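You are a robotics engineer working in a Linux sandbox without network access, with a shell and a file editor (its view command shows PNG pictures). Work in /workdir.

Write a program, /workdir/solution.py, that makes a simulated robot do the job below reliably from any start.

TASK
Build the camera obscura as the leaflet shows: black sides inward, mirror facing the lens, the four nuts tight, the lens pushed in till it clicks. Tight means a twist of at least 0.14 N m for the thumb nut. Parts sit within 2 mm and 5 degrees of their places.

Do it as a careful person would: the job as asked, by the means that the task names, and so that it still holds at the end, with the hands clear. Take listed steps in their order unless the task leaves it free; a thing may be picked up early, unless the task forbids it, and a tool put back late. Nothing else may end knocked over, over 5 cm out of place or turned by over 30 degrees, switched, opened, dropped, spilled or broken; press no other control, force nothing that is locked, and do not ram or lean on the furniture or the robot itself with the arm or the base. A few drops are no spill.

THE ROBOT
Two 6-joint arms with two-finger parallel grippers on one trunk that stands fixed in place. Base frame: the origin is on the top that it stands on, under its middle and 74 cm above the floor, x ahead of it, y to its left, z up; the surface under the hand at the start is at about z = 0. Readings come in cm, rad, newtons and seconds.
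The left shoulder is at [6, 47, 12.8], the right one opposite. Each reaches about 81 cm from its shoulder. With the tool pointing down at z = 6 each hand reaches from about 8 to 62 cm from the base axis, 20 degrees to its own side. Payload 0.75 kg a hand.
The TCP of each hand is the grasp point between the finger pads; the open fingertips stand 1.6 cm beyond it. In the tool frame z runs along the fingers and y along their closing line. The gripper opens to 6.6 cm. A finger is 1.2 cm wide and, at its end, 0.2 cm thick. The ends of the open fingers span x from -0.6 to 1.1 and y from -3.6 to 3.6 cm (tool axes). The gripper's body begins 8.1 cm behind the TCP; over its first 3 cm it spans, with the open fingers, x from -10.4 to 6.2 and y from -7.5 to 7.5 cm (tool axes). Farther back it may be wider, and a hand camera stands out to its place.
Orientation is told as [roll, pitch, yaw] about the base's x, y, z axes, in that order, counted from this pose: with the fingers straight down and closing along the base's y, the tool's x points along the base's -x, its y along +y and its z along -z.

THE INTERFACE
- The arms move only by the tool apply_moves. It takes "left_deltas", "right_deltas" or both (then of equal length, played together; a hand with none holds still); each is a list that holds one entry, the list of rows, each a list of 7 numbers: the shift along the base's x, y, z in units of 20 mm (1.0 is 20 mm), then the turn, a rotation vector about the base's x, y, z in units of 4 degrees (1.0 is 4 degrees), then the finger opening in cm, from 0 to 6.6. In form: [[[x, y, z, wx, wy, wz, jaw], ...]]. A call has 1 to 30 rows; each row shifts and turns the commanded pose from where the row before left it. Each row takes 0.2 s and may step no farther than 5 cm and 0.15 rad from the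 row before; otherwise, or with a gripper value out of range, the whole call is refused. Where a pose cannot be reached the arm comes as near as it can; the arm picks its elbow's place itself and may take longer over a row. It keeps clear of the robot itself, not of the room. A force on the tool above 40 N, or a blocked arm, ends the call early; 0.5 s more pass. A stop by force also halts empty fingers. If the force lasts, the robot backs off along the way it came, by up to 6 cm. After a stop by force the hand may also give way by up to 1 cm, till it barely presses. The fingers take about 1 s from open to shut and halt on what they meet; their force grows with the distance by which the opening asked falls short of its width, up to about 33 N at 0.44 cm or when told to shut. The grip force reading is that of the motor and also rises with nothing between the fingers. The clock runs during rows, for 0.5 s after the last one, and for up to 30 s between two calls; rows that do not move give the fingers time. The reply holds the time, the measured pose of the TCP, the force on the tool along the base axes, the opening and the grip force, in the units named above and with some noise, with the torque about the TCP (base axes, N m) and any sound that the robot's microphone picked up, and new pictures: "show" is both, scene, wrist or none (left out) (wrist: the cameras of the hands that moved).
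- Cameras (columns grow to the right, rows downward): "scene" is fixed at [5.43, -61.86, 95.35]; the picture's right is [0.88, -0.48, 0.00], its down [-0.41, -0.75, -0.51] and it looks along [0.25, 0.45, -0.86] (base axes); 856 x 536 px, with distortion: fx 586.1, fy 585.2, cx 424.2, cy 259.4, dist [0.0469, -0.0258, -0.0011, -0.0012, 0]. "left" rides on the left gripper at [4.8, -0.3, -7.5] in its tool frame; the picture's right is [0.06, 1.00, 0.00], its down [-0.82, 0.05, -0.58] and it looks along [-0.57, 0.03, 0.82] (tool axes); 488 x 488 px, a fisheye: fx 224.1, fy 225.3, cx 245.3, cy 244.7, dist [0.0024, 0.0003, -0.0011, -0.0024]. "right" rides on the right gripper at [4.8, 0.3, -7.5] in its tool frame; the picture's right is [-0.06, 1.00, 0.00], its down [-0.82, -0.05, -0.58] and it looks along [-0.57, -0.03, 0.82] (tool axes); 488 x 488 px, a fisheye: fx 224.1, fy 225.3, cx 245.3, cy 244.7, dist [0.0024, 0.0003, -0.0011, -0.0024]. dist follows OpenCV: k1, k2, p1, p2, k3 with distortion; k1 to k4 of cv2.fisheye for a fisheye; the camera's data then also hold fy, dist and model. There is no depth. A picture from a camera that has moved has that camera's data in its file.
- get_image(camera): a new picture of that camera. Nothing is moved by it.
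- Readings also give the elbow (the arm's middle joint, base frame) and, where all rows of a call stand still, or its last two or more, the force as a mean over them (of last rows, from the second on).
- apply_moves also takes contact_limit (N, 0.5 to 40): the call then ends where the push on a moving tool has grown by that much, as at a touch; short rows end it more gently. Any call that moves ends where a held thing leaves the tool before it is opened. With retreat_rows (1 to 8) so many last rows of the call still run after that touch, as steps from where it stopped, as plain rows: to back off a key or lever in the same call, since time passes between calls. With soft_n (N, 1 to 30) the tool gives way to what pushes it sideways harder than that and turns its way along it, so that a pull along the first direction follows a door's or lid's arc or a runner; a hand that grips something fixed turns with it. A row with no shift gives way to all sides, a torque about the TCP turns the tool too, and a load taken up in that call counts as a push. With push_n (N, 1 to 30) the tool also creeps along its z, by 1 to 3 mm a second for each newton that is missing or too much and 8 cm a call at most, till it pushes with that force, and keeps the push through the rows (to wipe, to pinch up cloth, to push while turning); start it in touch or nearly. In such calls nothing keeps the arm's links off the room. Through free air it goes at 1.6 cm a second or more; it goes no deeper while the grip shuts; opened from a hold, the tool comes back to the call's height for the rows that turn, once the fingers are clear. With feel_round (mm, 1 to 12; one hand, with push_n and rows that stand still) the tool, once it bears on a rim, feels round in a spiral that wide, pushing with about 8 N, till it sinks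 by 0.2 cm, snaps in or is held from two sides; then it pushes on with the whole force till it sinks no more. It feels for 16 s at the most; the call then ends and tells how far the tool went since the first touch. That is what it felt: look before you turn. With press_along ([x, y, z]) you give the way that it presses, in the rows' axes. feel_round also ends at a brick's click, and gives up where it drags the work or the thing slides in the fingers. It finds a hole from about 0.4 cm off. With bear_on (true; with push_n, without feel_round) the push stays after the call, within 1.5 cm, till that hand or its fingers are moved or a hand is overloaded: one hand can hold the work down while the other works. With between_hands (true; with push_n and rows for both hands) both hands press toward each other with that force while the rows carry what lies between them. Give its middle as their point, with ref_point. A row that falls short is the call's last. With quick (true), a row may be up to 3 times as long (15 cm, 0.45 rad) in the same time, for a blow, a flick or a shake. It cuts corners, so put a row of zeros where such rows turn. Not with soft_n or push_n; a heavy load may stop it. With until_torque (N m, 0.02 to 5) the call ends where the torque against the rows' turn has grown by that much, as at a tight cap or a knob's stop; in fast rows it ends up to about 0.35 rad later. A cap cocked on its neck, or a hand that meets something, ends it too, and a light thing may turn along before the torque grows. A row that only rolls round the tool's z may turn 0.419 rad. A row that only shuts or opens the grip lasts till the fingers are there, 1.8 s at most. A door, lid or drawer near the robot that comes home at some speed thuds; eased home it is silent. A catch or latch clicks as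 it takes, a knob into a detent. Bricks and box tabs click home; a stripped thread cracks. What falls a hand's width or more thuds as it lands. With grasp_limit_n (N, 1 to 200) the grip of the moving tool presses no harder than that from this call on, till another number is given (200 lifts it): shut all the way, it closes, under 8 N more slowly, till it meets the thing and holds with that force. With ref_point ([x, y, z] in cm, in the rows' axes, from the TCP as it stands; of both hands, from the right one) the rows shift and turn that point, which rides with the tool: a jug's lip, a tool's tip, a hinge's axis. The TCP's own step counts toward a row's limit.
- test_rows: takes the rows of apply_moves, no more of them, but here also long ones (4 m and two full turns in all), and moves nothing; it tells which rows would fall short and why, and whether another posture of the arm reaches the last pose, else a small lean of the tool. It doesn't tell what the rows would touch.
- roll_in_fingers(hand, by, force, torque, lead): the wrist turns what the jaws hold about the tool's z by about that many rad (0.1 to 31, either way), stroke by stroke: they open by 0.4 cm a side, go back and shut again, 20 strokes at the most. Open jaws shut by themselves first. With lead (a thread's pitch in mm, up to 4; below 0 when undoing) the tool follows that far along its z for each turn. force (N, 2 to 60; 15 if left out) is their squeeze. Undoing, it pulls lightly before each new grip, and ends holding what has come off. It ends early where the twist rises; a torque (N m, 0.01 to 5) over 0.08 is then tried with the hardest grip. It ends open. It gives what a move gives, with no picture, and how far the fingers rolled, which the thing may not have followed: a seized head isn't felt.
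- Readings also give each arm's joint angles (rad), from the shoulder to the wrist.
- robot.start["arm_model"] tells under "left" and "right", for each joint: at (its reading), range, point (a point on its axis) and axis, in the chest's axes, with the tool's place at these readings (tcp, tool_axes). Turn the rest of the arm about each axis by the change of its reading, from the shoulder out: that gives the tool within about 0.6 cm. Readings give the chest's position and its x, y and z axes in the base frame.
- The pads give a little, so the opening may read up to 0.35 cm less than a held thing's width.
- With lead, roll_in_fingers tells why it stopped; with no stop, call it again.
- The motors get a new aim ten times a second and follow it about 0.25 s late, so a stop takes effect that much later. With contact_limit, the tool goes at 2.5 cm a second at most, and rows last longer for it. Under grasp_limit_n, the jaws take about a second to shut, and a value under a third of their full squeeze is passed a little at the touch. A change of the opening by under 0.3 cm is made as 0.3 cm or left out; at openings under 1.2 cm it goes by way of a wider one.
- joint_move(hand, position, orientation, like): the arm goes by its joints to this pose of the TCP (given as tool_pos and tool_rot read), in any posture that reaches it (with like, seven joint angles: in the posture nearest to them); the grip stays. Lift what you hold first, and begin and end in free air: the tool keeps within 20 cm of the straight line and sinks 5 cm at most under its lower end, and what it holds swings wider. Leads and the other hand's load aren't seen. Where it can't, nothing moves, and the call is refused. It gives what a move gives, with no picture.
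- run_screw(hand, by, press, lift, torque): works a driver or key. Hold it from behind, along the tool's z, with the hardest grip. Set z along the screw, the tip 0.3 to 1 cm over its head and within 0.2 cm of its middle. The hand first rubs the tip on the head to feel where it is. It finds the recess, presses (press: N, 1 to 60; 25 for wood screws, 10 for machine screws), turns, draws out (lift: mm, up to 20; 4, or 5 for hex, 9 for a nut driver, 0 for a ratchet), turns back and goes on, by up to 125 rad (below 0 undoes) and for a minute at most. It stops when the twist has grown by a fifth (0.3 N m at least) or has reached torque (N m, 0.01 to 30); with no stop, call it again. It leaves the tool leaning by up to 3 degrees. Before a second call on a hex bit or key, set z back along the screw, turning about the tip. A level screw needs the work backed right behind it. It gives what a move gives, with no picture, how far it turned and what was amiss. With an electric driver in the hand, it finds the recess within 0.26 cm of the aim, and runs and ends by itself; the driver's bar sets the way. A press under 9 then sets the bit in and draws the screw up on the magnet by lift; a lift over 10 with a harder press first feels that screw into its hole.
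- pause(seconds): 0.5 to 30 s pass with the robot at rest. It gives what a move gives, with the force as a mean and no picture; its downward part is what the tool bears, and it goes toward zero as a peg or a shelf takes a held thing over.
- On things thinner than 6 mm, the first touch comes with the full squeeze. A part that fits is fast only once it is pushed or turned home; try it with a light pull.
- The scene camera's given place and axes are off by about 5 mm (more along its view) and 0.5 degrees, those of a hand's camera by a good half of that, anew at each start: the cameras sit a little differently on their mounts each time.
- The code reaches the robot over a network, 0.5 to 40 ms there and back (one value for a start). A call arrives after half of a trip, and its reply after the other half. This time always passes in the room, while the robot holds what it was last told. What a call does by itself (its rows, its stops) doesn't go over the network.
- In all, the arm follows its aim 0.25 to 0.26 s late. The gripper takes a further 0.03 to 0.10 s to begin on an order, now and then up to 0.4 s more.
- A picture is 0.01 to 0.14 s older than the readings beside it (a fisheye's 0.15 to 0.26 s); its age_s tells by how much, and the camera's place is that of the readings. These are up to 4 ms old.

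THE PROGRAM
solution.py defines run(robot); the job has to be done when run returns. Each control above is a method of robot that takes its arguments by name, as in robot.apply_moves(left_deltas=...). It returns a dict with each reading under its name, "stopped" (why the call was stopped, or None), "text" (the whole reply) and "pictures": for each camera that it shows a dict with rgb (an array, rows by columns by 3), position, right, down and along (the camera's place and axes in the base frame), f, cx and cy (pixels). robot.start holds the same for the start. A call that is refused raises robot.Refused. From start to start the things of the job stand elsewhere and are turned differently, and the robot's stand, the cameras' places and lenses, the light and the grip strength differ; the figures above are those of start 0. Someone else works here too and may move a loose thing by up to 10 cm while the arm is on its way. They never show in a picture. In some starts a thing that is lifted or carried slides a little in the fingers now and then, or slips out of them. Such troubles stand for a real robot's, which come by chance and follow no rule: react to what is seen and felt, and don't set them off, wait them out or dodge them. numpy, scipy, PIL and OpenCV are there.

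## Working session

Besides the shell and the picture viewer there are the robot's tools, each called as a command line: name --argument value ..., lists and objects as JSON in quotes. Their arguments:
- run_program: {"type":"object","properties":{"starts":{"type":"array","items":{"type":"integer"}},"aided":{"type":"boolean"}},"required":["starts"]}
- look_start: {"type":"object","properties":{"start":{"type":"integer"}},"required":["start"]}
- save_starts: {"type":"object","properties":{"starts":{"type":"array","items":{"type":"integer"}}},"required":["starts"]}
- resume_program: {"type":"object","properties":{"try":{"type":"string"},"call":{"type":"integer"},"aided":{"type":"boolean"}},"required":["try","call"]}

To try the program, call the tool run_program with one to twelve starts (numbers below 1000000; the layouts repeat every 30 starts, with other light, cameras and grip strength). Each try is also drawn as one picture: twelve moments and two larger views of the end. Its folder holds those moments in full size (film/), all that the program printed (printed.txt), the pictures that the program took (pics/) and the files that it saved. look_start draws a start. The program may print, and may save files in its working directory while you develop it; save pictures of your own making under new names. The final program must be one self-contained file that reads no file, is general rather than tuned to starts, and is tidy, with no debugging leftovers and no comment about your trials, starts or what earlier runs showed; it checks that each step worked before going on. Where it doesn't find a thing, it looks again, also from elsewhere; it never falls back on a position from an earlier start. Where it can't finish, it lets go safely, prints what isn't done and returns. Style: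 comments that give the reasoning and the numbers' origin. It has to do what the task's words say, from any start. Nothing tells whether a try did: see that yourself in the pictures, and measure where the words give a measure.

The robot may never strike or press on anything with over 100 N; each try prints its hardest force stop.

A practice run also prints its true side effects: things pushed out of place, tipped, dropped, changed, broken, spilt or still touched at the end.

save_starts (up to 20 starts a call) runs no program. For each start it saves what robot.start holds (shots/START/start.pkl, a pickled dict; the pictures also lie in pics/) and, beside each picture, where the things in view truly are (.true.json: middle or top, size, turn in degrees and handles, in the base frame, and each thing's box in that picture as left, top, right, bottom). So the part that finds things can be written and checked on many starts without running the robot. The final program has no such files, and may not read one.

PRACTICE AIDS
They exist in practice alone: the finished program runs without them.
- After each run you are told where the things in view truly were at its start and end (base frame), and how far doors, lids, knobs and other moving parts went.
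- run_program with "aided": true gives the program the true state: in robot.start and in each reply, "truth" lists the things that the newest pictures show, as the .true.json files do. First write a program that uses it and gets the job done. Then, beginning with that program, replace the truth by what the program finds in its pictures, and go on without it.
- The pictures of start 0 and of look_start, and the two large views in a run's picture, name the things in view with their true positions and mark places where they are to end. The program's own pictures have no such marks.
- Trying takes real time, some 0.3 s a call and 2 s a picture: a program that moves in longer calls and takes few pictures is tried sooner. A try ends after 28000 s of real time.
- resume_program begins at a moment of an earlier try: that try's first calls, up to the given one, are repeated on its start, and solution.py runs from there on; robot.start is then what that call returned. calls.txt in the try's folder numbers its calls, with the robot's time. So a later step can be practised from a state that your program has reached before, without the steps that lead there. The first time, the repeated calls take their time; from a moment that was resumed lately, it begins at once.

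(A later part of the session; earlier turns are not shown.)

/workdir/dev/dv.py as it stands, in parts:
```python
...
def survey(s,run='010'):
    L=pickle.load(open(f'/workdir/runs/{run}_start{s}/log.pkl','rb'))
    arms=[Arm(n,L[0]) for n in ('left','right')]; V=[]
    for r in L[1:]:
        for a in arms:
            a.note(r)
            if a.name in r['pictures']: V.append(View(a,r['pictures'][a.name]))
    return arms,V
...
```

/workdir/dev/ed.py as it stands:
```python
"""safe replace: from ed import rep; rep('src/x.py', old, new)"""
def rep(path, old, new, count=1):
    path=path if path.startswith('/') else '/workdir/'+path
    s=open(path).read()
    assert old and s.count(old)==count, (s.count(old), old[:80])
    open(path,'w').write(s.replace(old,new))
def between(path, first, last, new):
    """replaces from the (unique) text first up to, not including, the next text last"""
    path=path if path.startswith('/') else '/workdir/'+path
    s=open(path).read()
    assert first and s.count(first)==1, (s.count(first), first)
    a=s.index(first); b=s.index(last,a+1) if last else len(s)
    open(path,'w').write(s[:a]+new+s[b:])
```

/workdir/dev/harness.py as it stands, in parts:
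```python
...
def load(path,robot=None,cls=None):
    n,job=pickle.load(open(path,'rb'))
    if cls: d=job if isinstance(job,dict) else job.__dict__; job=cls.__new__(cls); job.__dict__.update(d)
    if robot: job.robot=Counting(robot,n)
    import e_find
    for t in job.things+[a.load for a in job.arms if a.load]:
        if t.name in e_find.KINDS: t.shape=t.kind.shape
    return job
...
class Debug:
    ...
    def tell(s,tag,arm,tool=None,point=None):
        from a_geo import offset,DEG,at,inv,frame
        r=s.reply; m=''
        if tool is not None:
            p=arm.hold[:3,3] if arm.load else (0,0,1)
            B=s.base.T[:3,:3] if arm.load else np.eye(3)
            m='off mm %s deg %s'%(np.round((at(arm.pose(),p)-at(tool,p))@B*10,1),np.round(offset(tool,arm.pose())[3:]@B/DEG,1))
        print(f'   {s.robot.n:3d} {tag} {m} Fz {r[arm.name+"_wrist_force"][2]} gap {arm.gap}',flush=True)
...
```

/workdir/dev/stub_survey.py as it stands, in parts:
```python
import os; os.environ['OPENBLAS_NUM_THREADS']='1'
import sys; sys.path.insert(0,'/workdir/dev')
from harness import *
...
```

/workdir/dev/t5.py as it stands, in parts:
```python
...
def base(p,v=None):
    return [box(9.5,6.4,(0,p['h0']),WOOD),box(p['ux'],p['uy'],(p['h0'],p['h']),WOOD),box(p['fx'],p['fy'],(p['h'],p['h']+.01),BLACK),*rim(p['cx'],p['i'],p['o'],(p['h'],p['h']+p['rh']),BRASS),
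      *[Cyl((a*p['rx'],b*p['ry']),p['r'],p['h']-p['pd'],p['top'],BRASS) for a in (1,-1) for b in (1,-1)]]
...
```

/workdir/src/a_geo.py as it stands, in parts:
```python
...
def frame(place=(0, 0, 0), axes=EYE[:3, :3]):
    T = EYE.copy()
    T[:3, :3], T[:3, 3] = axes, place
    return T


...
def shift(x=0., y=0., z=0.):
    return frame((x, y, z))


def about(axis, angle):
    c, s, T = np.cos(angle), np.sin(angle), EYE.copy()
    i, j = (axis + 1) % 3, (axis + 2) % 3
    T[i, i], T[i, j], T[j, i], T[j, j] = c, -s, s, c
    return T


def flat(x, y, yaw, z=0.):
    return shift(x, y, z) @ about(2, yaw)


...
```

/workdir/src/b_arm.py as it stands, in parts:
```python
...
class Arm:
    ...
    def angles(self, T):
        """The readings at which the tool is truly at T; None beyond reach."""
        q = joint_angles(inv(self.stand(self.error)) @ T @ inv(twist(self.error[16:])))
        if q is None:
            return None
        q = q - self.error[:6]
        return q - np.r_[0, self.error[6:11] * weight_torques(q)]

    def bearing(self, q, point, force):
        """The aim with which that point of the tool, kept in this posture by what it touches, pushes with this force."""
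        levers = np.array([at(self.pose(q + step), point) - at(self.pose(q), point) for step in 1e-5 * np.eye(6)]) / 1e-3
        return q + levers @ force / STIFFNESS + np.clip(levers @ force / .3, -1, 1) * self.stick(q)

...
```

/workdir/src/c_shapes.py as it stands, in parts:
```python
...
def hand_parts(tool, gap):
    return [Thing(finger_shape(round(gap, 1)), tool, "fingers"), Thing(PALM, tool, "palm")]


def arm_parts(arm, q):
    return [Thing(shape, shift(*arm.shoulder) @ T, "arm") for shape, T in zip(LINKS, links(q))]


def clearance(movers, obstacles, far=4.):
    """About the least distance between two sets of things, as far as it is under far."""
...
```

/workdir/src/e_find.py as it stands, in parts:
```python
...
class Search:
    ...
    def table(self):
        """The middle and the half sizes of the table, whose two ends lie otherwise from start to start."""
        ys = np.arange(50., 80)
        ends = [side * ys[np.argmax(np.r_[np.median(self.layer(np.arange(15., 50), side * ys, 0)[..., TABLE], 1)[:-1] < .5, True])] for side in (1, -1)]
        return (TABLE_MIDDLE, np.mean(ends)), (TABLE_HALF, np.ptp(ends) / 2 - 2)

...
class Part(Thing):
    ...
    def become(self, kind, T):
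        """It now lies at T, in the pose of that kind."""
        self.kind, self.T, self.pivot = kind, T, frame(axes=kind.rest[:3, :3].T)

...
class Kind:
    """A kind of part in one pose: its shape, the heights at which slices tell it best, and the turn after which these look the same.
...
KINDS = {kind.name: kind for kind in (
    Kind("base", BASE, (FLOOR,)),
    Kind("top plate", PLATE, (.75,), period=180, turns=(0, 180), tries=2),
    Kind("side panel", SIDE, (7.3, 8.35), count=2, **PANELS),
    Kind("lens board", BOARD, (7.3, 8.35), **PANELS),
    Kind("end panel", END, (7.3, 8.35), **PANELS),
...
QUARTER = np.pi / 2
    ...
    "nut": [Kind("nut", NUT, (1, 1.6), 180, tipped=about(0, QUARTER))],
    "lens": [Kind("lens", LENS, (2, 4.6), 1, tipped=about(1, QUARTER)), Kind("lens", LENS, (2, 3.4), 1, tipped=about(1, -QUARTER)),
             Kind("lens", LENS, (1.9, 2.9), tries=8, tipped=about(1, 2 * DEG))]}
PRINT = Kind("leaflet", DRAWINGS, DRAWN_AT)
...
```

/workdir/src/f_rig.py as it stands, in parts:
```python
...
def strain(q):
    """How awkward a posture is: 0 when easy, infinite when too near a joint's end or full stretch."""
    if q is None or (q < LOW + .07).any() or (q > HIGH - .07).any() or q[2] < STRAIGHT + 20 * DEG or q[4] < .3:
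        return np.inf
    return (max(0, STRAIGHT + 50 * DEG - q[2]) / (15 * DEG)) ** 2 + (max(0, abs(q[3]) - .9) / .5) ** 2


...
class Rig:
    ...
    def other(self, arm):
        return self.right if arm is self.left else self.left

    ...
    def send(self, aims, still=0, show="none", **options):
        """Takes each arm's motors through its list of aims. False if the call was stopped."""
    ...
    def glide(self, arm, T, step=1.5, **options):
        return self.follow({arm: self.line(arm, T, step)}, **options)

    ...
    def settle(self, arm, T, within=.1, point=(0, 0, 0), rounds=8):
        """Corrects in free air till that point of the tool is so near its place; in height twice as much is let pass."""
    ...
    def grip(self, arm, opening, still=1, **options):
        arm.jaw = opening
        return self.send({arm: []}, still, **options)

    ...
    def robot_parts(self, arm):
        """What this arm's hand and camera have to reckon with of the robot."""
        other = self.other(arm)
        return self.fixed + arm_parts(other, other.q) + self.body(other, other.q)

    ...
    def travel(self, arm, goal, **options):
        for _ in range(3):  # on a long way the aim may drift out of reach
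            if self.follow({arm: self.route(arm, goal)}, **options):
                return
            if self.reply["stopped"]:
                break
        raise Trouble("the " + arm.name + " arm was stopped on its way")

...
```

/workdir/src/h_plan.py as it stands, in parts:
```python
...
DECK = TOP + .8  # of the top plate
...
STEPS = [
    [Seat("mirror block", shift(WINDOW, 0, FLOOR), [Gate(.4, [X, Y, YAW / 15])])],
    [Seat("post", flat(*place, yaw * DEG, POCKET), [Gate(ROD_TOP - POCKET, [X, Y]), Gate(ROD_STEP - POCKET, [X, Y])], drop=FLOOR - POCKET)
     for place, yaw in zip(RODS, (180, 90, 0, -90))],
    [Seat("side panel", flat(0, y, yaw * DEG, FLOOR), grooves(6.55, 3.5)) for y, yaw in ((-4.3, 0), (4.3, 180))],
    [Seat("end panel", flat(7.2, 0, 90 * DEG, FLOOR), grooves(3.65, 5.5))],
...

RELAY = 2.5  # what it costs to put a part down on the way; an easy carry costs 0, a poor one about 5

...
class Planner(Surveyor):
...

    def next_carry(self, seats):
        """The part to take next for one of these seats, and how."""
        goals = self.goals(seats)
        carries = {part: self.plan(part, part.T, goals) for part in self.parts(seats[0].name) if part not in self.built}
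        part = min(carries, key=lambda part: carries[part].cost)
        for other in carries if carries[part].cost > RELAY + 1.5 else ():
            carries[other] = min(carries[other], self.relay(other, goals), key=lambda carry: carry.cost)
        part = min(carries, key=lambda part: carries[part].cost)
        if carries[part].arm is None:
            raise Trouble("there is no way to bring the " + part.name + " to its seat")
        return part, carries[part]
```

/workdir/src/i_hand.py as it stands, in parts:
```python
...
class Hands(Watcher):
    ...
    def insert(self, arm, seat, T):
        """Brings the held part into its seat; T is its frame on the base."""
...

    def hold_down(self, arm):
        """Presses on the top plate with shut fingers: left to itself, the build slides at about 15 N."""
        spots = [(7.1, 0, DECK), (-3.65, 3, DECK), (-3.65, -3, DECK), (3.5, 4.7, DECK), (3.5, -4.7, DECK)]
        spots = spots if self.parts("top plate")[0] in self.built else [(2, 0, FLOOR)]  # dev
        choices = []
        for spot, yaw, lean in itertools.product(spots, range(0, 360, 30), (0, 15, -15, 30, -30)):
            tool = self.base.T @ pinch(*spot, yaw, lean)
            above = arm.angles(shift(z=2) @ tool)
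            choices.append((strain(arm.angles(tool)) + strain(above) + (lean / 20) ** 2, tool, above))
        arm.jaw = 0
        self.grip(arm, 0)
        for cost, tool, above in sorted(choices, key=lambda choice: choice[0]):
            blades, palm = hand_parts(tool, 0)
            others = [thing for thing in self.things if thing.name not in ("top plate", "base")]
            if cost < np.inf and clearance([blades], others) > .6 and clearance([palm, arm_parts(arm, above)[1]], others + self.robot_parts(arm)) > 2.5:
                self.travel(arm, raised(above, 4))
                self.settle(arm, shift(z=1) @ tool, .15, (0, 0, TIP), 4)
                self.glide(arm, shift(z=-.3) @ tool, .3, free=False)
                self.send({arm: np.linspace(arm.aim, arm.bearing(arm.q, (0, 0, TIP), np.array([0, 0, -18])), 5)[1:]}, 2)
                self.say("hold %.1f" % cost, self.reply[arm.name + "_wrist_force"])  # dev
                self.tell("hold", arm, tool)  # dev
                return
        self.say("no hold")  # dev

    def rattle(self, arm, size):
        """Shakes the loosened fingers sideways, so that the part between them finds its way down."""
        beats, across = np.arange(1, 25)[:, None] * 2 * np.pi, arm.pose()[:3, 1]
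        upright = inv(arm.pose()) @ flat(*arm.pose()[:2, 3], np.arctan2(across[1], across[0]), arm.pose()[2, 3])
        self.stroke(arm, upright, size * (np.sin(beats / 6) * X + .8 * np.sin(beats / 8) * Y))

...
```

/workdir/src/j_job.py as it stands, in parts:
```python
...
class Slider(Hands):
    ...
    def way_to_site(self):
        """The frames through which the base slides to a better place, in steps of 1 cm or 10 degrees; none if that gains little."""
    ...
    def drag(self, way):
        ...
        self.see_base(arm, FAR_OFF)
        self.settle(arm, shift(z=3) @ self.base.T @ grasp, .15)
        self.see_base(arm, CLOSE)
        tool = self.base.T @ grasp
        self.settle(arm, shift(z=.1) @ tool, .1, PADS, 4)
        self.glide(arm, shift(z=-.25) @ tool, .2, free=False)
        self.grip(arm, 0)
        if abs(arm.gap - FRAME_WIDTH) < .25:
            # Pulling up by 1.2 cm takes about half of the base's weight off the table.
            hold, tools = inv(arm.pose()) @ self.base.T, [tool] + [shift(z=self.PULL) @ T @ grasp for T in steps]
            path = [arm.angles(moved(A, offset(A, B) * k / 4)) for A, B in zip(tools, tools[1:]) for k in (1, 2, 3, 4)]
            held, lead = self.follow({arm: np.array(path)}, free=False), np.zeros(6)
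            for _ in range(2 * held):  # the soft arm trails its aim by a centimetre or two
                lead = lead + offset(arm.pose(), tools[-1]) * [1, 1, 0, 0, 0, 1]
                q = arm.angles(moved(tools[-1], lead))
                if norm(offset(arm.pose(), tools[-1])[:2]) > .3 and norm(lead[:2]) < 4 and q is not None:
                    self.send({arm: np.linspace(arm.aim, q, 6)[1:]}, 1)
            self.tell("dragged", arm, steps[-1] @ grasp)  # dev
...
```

```bash
cd /workdir; cat > /tmp/p5.py <<'E'
import sys; sys.path.insert(0,'/workdir/dev')
from ed import *
rep('src/j_job.py','''            # Pulling up by 1.2 cm takes about half of the base's weight off the table.
''','''            # Pulling up by 0.5 cm takes some weight off the table; with more, the pads slip off the low frame.
''')
rep('src/j_job.py','shift(z=self.PULL)','shift(z=.5)')
rep('src/e_find.py','''    "lens": [Kind("lens", LENS, (2, 4.6), 1, tipped=about(1, QUARTER)), Kind("lens", LENS, (2, 3.4), 1, tipped=about(1, -QUARTER)),
             Kind("lens", LENS, (1.9, 2.9), tries=8, tipped=about(1, 2 * DEG))]}''','''    "lens": [Kind("lens", LENS, (1.9, 2.9), tries=8, tipped=about(1, 1.5 * DEG)),
             Kind("lens", LENS, (2, 4.6), 1, tipped=about(1, -QUARTER)), Kind("lens", LENS, (2, 3.4), 1, tipped=about(1, QUARTER))]}''')
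between('src/i_hand.py','    def hold_down(self, arm):','    def rattle(self','''    def hold_down(self, arm):
        """Presses on the top plate with shut fingers: left to itself, the build slides at about 18 N. False if this hand cannot."""
        for tool in self.footholds(arm)[:3]:
            try:
                self.grip(arm, 0)
                self.travel(arm, arm.angles(shift(z=3) @ tool))
            except Trouble:
                continue
            self.settle(arm, shift(z=1) @ tool, .15, (0, 0, TIP), 4)
            self.glide(arm, shift(z=-.3) @ tool, .3, free=False)
            self.send({arm: np.linspace(arm.aim, arm.bearing(arm.q, (0, 0, TIP), np.array([0, 0, -18])), 5)[1:]}, 2)
            self.say("hold", self.reply[arm.name + "_wrist_force"])  # dev
            self.tell("hold", arm, tool)  # dev
            return True
        return False

''')
rep('src/h_plan.py','''    def next_carry(self, seats):''','''    def footholds(self, arm):
        """Poses in which this hand can press on the top plate with shut fingers, clear of the other one; the easiest first."""
        choices, found = [], []
        for spot, yaw, lean, tilt in itertools.product(FOOTHOLDS, range(0, 360, 30), (0, 15, -15, 30, -30), (0, 15, -15)):
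            tool = self.base.T @ flat(*spot, yaw * DEG, DECK) @ DOWN @ about(1, lean * DEG) @ about(0, tilt * DEG) @ shift(z=-TIP)
            choices.append((strain(arm.angles(shift(z=3) @ tool)) + (lean ** 2 + tilt ** 2) / 400, tool))
        near = [thing for thing in self.things if thing.name not in ("top plate", "base")]
        for cost, tool in sorted(choices, key=lambda choice: choice[0]):
            blades, palm = hand_parts(tool, 0)
            if cost < np.inf and len(found) < 3 and arm.angles(tool) is not None and clearance([blades], near, .6) >= .6:
                if clearance([palm, arm_parts(arm, arm.angles(tool))[1]], near + self.robot_parts(arm), 2) >= 2:
                    found.append(tool)
        return found

    def next_carry(self, seats):''')
rep('src/h_plan.py','''RELAY = 2.5''','''FOOTHOLDS = [(7.1, 0), (-3.9, 3.1), (-3.9, -3.1), (4.4, 4.7), (4.4, -4.7)]  # bare spots on the top plate, by the hood and the nuts
RELAY = 2.5''')
E
python /tmp/p5.py; cd dev; cat > t37.py <<'E'
from harness import *
from j_job import *
from multiprocessing import Pool
class J(Job,Debug):
    def say(s,*a): s.said+=' '.join(map(str,a))+' '
SURVEYS={}
for f in sorted(glob.glob('/workdir/runs/0[5-9]*/survey.pkl')): SURVEYS[int(f.split('start')[1].split('/')[0])%30]=f
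def one(n):
    job=load(SURVEYS[n],None,J); job.robot=type('R',(),dict(n=0))(); job.said=''
    job.built=[job.base]; t0=time.time()
    for a in job.arms: a.q=HOME.copy()
    for _ in range(8):
        way=job.way_to_site()
        inway=job.in_the_way(way) if way and hasattr(job,'in_the_way') else None
        if not inway: break
        c=job.carry_aside(inway[0],way); job.said+='clear %s %.1f '%(inway[0].name[:4],c.cost)
        if not c.arm: break
        inway[0].become(c.goal.kind,c.goal.T)
    if way: job.base.T=way[-1]
    s='%d %s(%.0fs)\n   '%(n,job.said,time.time()-t0); total=0
    for step in STEPS:
        seats=list(step)
        while seats:
            try: part,c=job.next_carry(seats)
            except Trouble as e: s+=' !'+seats[0].name.upper(); seats.pop(); continue
            q=c.arm.angles(c.goal.T@c.grasp); q2=c.arm.angles(shift(*c.goal.away)@c.goal.T@c.grasp)
            s+=' %s:%s'%(part.name[:2] if part.name!='lens' else 'LE',c.arm.name[0])+('%.0f/%.0f/%.0f'%(c.cost,np.arccos(-c.grasp[2,2])/DEG,(min(q[2],q2[2])-STRAIGHT)/DEG) if c.goal.seat else '*')
            part.become(c.goal.kind or KINDS[part.name],c.goal.T)
            if c.goal.seat:
                job.built.append(part); seats.remove(c.goal.seat); total+=c.cost
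                if part.name=='lens':
                    c.arm.q=q; c.arm.gap=3.6; s+=' hold%d'%len(job.footholds(job.other(c.arm)))
    return s+' =%.0f (%.0fs)'%(total,time.time()-t0)
if __name__=='__main__':
    with Pool(2) as p:
        for s in p.imap(one,[int(a) for a in sys.argv[1:]] or sorted(SURVEYS)): print(s,flush=True)
E
OPENBLAS_NUM_THREADS=1 timeout 570 python t37.py
```

```text
0 site (25 -8 -3) 14 -> (19 -4 7) 9 far 9 (9s)
    mi:r0/0/75 po:l0/15/59 po:l1/15/65 po:r1/15/80 po:l* po:r0/0/84 si:l0/0/57 !SIDE PANEL en:l1/15/54 le:l0/15/58 to:r0/0/72 nu:r1/0/71 nu:r1/0/88 nu:r1/0/65 nu:l1/0/56 sc:r2/15/60 ho:r0/0/66 LE:r6/30/113 hold3 =15 (24s)
1 site (26 -12 -77) 51 -> (17 -6 -7) 13 far 22 (6s)
    mi:r0/0/84 po:r0/0/86 po:l1/0/54 po:l2/15/55 po:l* po:r0/0/81 si:r1/15/81 si:l1/15/54 en:l2/30/59 le:l1/15/55 to:r0/0/77 nu:r1/0/60 nu:r1/0/84 nu:r1/0/90 nu:r* nu:r1/0/66 sc:r1/0/76 ho:r1/15/87 LE:r8/30/119 hold3 =20 (22s)
2 site (31 -1 -164) 58 -> (18 5 -164) 13 far 15 (7s)
    mi:r* mi:r0/0/55 po:l0/0/81 po:l0/0/54 po:l1/0/81 po:l1/15/68 si:l0/0/83 si:l0/0/57 en:l0/0/69 le:l2/30/96 to:r1/15/50 nu:r1/0/66 nu:l1/0/84 nu:l1/0/84 nu:l* nu:l1/0/59 sc:r2/15/61 ho:r1/15/57 LE:r* LE:l3/45/61 hold3 =15 (18s)
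3 site (19 -2 -87) 21 -> (17 -1 -117) 11 far 9 (8s)
    mi:r2/0/79 po:l0/0/61 po:l0/0/79 po:l1/15/54 po:l* po:r0/0/82 si:l0/0/62 si:l1/15/58 en:l3/30/53 le:l0/0/67 to:r0/15/62 nu:r1/0/85 nu:r1/0/79 nu:l1/0/82 nu:r5/0/37 sc:r1/0/69 ho:l1/15/56 LE:r* LE:l5/30/75 hold3 =22 (24s)
4 site (25 15 -135) 13 -> (22 11 -125) 11 far 7 (7s)
    mi:r* mi:l0/0/98 po:l0/0/72 po:l0/0/100 po:l0/0/81 po:l1/0/92 si:l0/0/98 si:l0/0/79 en:l0/0/83 le:l0/15/75 to:l0/0/91 nu:l1/0/95 nu:l1/0/104 nu:l1/0/76 nu:r* nu:l1/0/84 sc:r* sc:l1/0/91 ho:r* ho:l0/0/87 LE:r* LE:l3/45/70 hold3 =9 (19s)
5 site (30 14 -87) 14 -> (27 12 -87) 14 far 4 (8s)
    mi:r* mi:l0/0/83 po:l0/0/98 po:l0/15/76 po:l1/15/64 !POST si:l0/0/84 si:l0/0/72 en:l0/0/61 le:l0/0/89 to:l1/15/86 nu:l1/0/89 nu:l1/0/101 nu:l1/0/69 nu:r* nu:l1/0/56 sc:r* sc:l2/15/63 ho:r* ho:l0/0/80 LE:r* LE:l3/45/117 hold3 =11 (21s)
6 site (20 22 61) 14 -> (20 22 61) 14 far 0 (9s)
    mi:r* mi:l1/15/114 po:l0/0/117 po:l0/0/88 po:l0/0/101 po:l1/0/98 si:l0/0/97 si:l0/0/111 en:l0/0/110 le:l0/0/92 to:l0/15/108 nu:l1/0/120 nu:l1/0/91 nu:l1/0/105 nu:l1/0/105 sc:r* sc:l1/0/109 ho:r* ho:l0/0/101 LE:l4/45/62 hold0 =10 (18s)
7 site (30 -13 -16) 42 -> (23 -8 4) 16 far 13 (8s)
    mi:r1/0/83 po:l0/15/61 po:r1/15/81 po:r1/30/100 po:l2/15/46 si:r1/15/78 si:r3/30/76 en:l2/30/50 le:l1/30/63 to:r0/0/81 nu:r2/0/77 nu:l3/0/43 nu:r* nu:r1/0/95 nu:r* nu:r1/0/56 sc:r1/0/76 ho:r0/0/76 LE:r5/30/122 hold3 =26 (36s)
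8 site (22 -7 -89) 38 -> (18 -3 1) 12 far 25 (5s)
    mi:r0/0/75 po:r0/0/70 po:l0/15/62 po:l0/0/53 po:l2/15/47 si:l0/0/60 si:r0/15/73 en:l1/15/55 le:l0/15/64 to:r0/0/70 nu:r1/0/73 nu:r1/0/85 nu:r1/0/60 nu:r* nu:l1/0/57 sc:r1/0/67 ho:r0/0/65 LE:r9/30/123 hold3 =18 (24s)
9 site (35 -13 -13) 48 -> (27 -8 -13) 20 far 11 (6s)
    mi:r0/0/78 po:l1/15/61 po:r1/15/83 po:r2/30/83 po:l* po:r3/15/59 si:r0/0/81 si:r2/30/62 en:l8/45/43 le:l3/15/42 to:r0/0/73 nu:r1/0/76 nu:r1/0/87 nu:l2/0/46 nu:r* nu:r1/0/51 sc:r3/30/79 ho:r0/0/67 LE:r4/45/101 hold3 =31 (23s)
10 site (37 -1 -97) 35 -> (22 4 -27) 16 far 29 (8s)
    mi:r1/0/51 po:l0/0/86 po:l0/0/68 po:l1/15/64 po:r1/30/89 si:l0/0/73 si:l0/15/67 en:l1/15/54 le:l0/15/63 to:r0/15/57 nu:l1/0/72 nu:l* nu:l1/0/89 nu:r* nu:r1/0/60 nu:l* nu:l1/0/57 sc:r3/15/63 ho:r1/15/54 LE:r* LE:l3/45/113 hold3 =15 (49s)
11 site (26 4 -9) 13 -> (20 3 -19) 9 far 8 (7s)
    mi:r0/0/57 po:l0/0/57 po:l0/0/84 po:l1/0/57 po:l2/30/55 si:l0/0/73 si:l0/15/61 en:l1/15/58 le:l1/0/70 to:r0/15/62 nu:r1/0/63 nu:l1/0/60 nu:r1/0/60 !NUT sc:r2/15/67 ho:r1/15/56 LE:r* LE:l5/30/119 hold3 =15 (31s)
12 site (25 -6 -78) 40 -> (20 -3 12) 12 far 20 (8s)
    mi:r0/0/69 po:l0/0/58 po:l0/0/54 po:r1/15/90 po:l* po:r0/0/60 si:l0/0/58 !SIDE PANEL en:l1/15/56 le:l0/15/58 to:r0/0/69 nu:l1/0/61 nu:r1/0/64 nu:l1/0/58 nu:r* nu:r1/0/85 sc:r2/15/77 ho:r0/0/62 LE:r6/30/115 hold3 =13 (25s)
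13 site (16 -11 -7) 12 -> (17 -7 -7) 10 far 5 (9s)
    mi:r0/0/97 po:r0/15/67 po:l1/15/53 po:l* po:r1/15/98 po:l* po:r0/0/92 si:r1/15/94 si:r1/15/79 en:l4/30/44 le:l3/30/60 to:r0/0/89 nu:r1/0/95 nu:r1/0/101 nu:r1/0/81 nu:r* nu:r1/0/75 sc:r1/0/89 ho:r0/0/85 LE:r4/45/105 hold3 =20 (32s)
14 site (33 10 -81) 23 -> (24 10 -91) 16 far 11 (7s)
    mi:r* mi:l1/15/95 po:l0/0/88 po:l0/0/98 po:l0/0/64 po:l1/0/52 si:l0/0/83 si:l0/0/73 en:l0/0/60 le:l3/30/78 to:l1/30/113 nu:l1/0/67 nu:l* nu:l1/0/101 nu:l* nu:l1/0/91 nu:l* nu:l1/0/56 !SCREEN ho:r* ho:l0/15/74 LE:r* LE:l3/45/123 hold3 =13 (43s)
15 site (38 -11 -85) 87 -> (31 -0 -5) 35 far 30 (5s)
    !MIRROR BLOCK po:l0/0/63 po:r0/15/76 po:l2/15/47 po:l* po:r1/15/55 si:l1/15/60 si:l6/30/38 en:l6/15/34 le:l0/15/63 to:r0/15/62 nu:r1/0/64 nu:r4/0/41 nu:r* nu:l1/0/66 nu:l* nu:l7/0/32 sc:r2/15/55 ho:r1/15/55 LE:r3/45/70 hold3 =35 (31s)
18 site (20 9 0) 12 -> (17 4 -10) 9 far 9 (7s)
    mi:r* mi:l3/15/92 po:l0/0/81 po:l0/0/72 po:l1/15/105 po:l1/0/54 si:l0/0/68 si:l0/0/89 en:l0/0/71 le:l1/15/67 to:l1/15/96 nu:l1/0/84 nu:l1/0/63 nu:l1/0/76 nu:l1/0/96 sc:r3/30/61 ho:r1/30/61 LE:r* LE:l5/30/118 hold3 =18 (30s)
21 site (17 3 94) 8 -> (17 3 64) 6 far 4 (6s)
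    mi:r1/15/65 po:l0/0/87 po:l0/0/83 po:l1/15/58 po:l* po:l0/15/58 si:l0/0/68 si:l0/0/63 en:l0/0/86 le:l4/30/42 to:r0/0/58 nu:r1/0/66 nu:r1/0/74 nu:l2/0/91 !NUT sc:r2/15/61 ho:l0/0/68 LE:r4/45/113 hold3 =17 (23s)
22 site (16 0 0) 9 -> (17 3 -10) 8 far 7 (9s)
    mi:r* mi:r0/0/65 po:l0/0/65 po:l1/15/69 po:l2/15/60 po:l2/15/52 si:l0/0/72 si:l2/15/46 en:l1/0/51 le:l0/0/57 to:r0/0/59 nu:l1/0/68 nu:l1/0/77 nu:r1/0/65 nu:l2/0/50 sc:r2/0/57 ho:r0/0/64 !LENS =15 (18s)
24 site (17 -9 -102) 12 -> (18 -6 -142) 10 far 10 (8s)
    mi:r0/0/99 po:r0/0/96 po:l0/0/56 po:l1/15/59 po:l* po:r0/15/97 si:r1/15/63 si:l1/15/51 en:r5/45/94 le:l1/15/54 to:r0/0/72 nu:r1/0/100 nu:r1/0/100 nu:r1/0/64 nu:r* nu:r1/0/62 sc:r1/0/89 ho:r0/0/80 LE:r* LE:l3/45/100 hold3 =17 (23s)
```

```bash
cd /workdir; ls; ls src dev | head -100; wc -l src/*.py; cp -r src backup/src_$(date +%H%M)
```

```text
a.png
b.png
backup
dev
pics
runs
shots
solution.py
src
start0
dev:
__pycache__
a.png
arm0.py
b.png
cal.py
cal22.pkl
cal28.pkl
cal3.pkl
cal5.pkl
cal6.pkl
cal8.pkl
close.pkl
d31.pkl
dbg.py
dv.py
ed.py
errs.pkl
fake.py
fitshape.py
harness.py
left.png
mont.py
mont0.png
mont1.png
mont2.png
mont3.png
mont4.png
nutlog.sh
o1
o2
parts.py
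pics.py
plot.py
right.png
stub_late.py
stub_main.py
stub_nuts.py
stub_survey.py
t1.py
t10.py
t11.py
t12.py
t13.py
t14.py
t15.py
t16.py
t17.py
t18.py
t19.py
t2.py
t20.py
t21.py
t22.py
t23.py
t24.py
t25.py
t26.py
t27.py
t28.py
t3.py
t30.py
t31.py
t32.py
t33.py
t34.py
t35.py
t36.py
t37.py
t4.py
t40.py
t41.py
t5.py
t6.py
t7.py
t8.py
t9.py
tab.py
u.py
vis.py

src:
__pycache__
a_geo.py
b_arm.py
c_shapes.py
d_vision.py
e_find.py
f_rig.py
g_survey.py
h_plan.py
i_hand.py
j_job.py
    81 src/a_geo.py
   113 src/b_arm.py
   241 src/c_shapes.py
   223 src/d_vision.py
   267 src/e_find.py
   273 src/f_rig.py
    91 src/g_survey.py
   240 src/h_plan.py
   523 src/i_hand.py
   191 src/j_job.py
  2243 total
```

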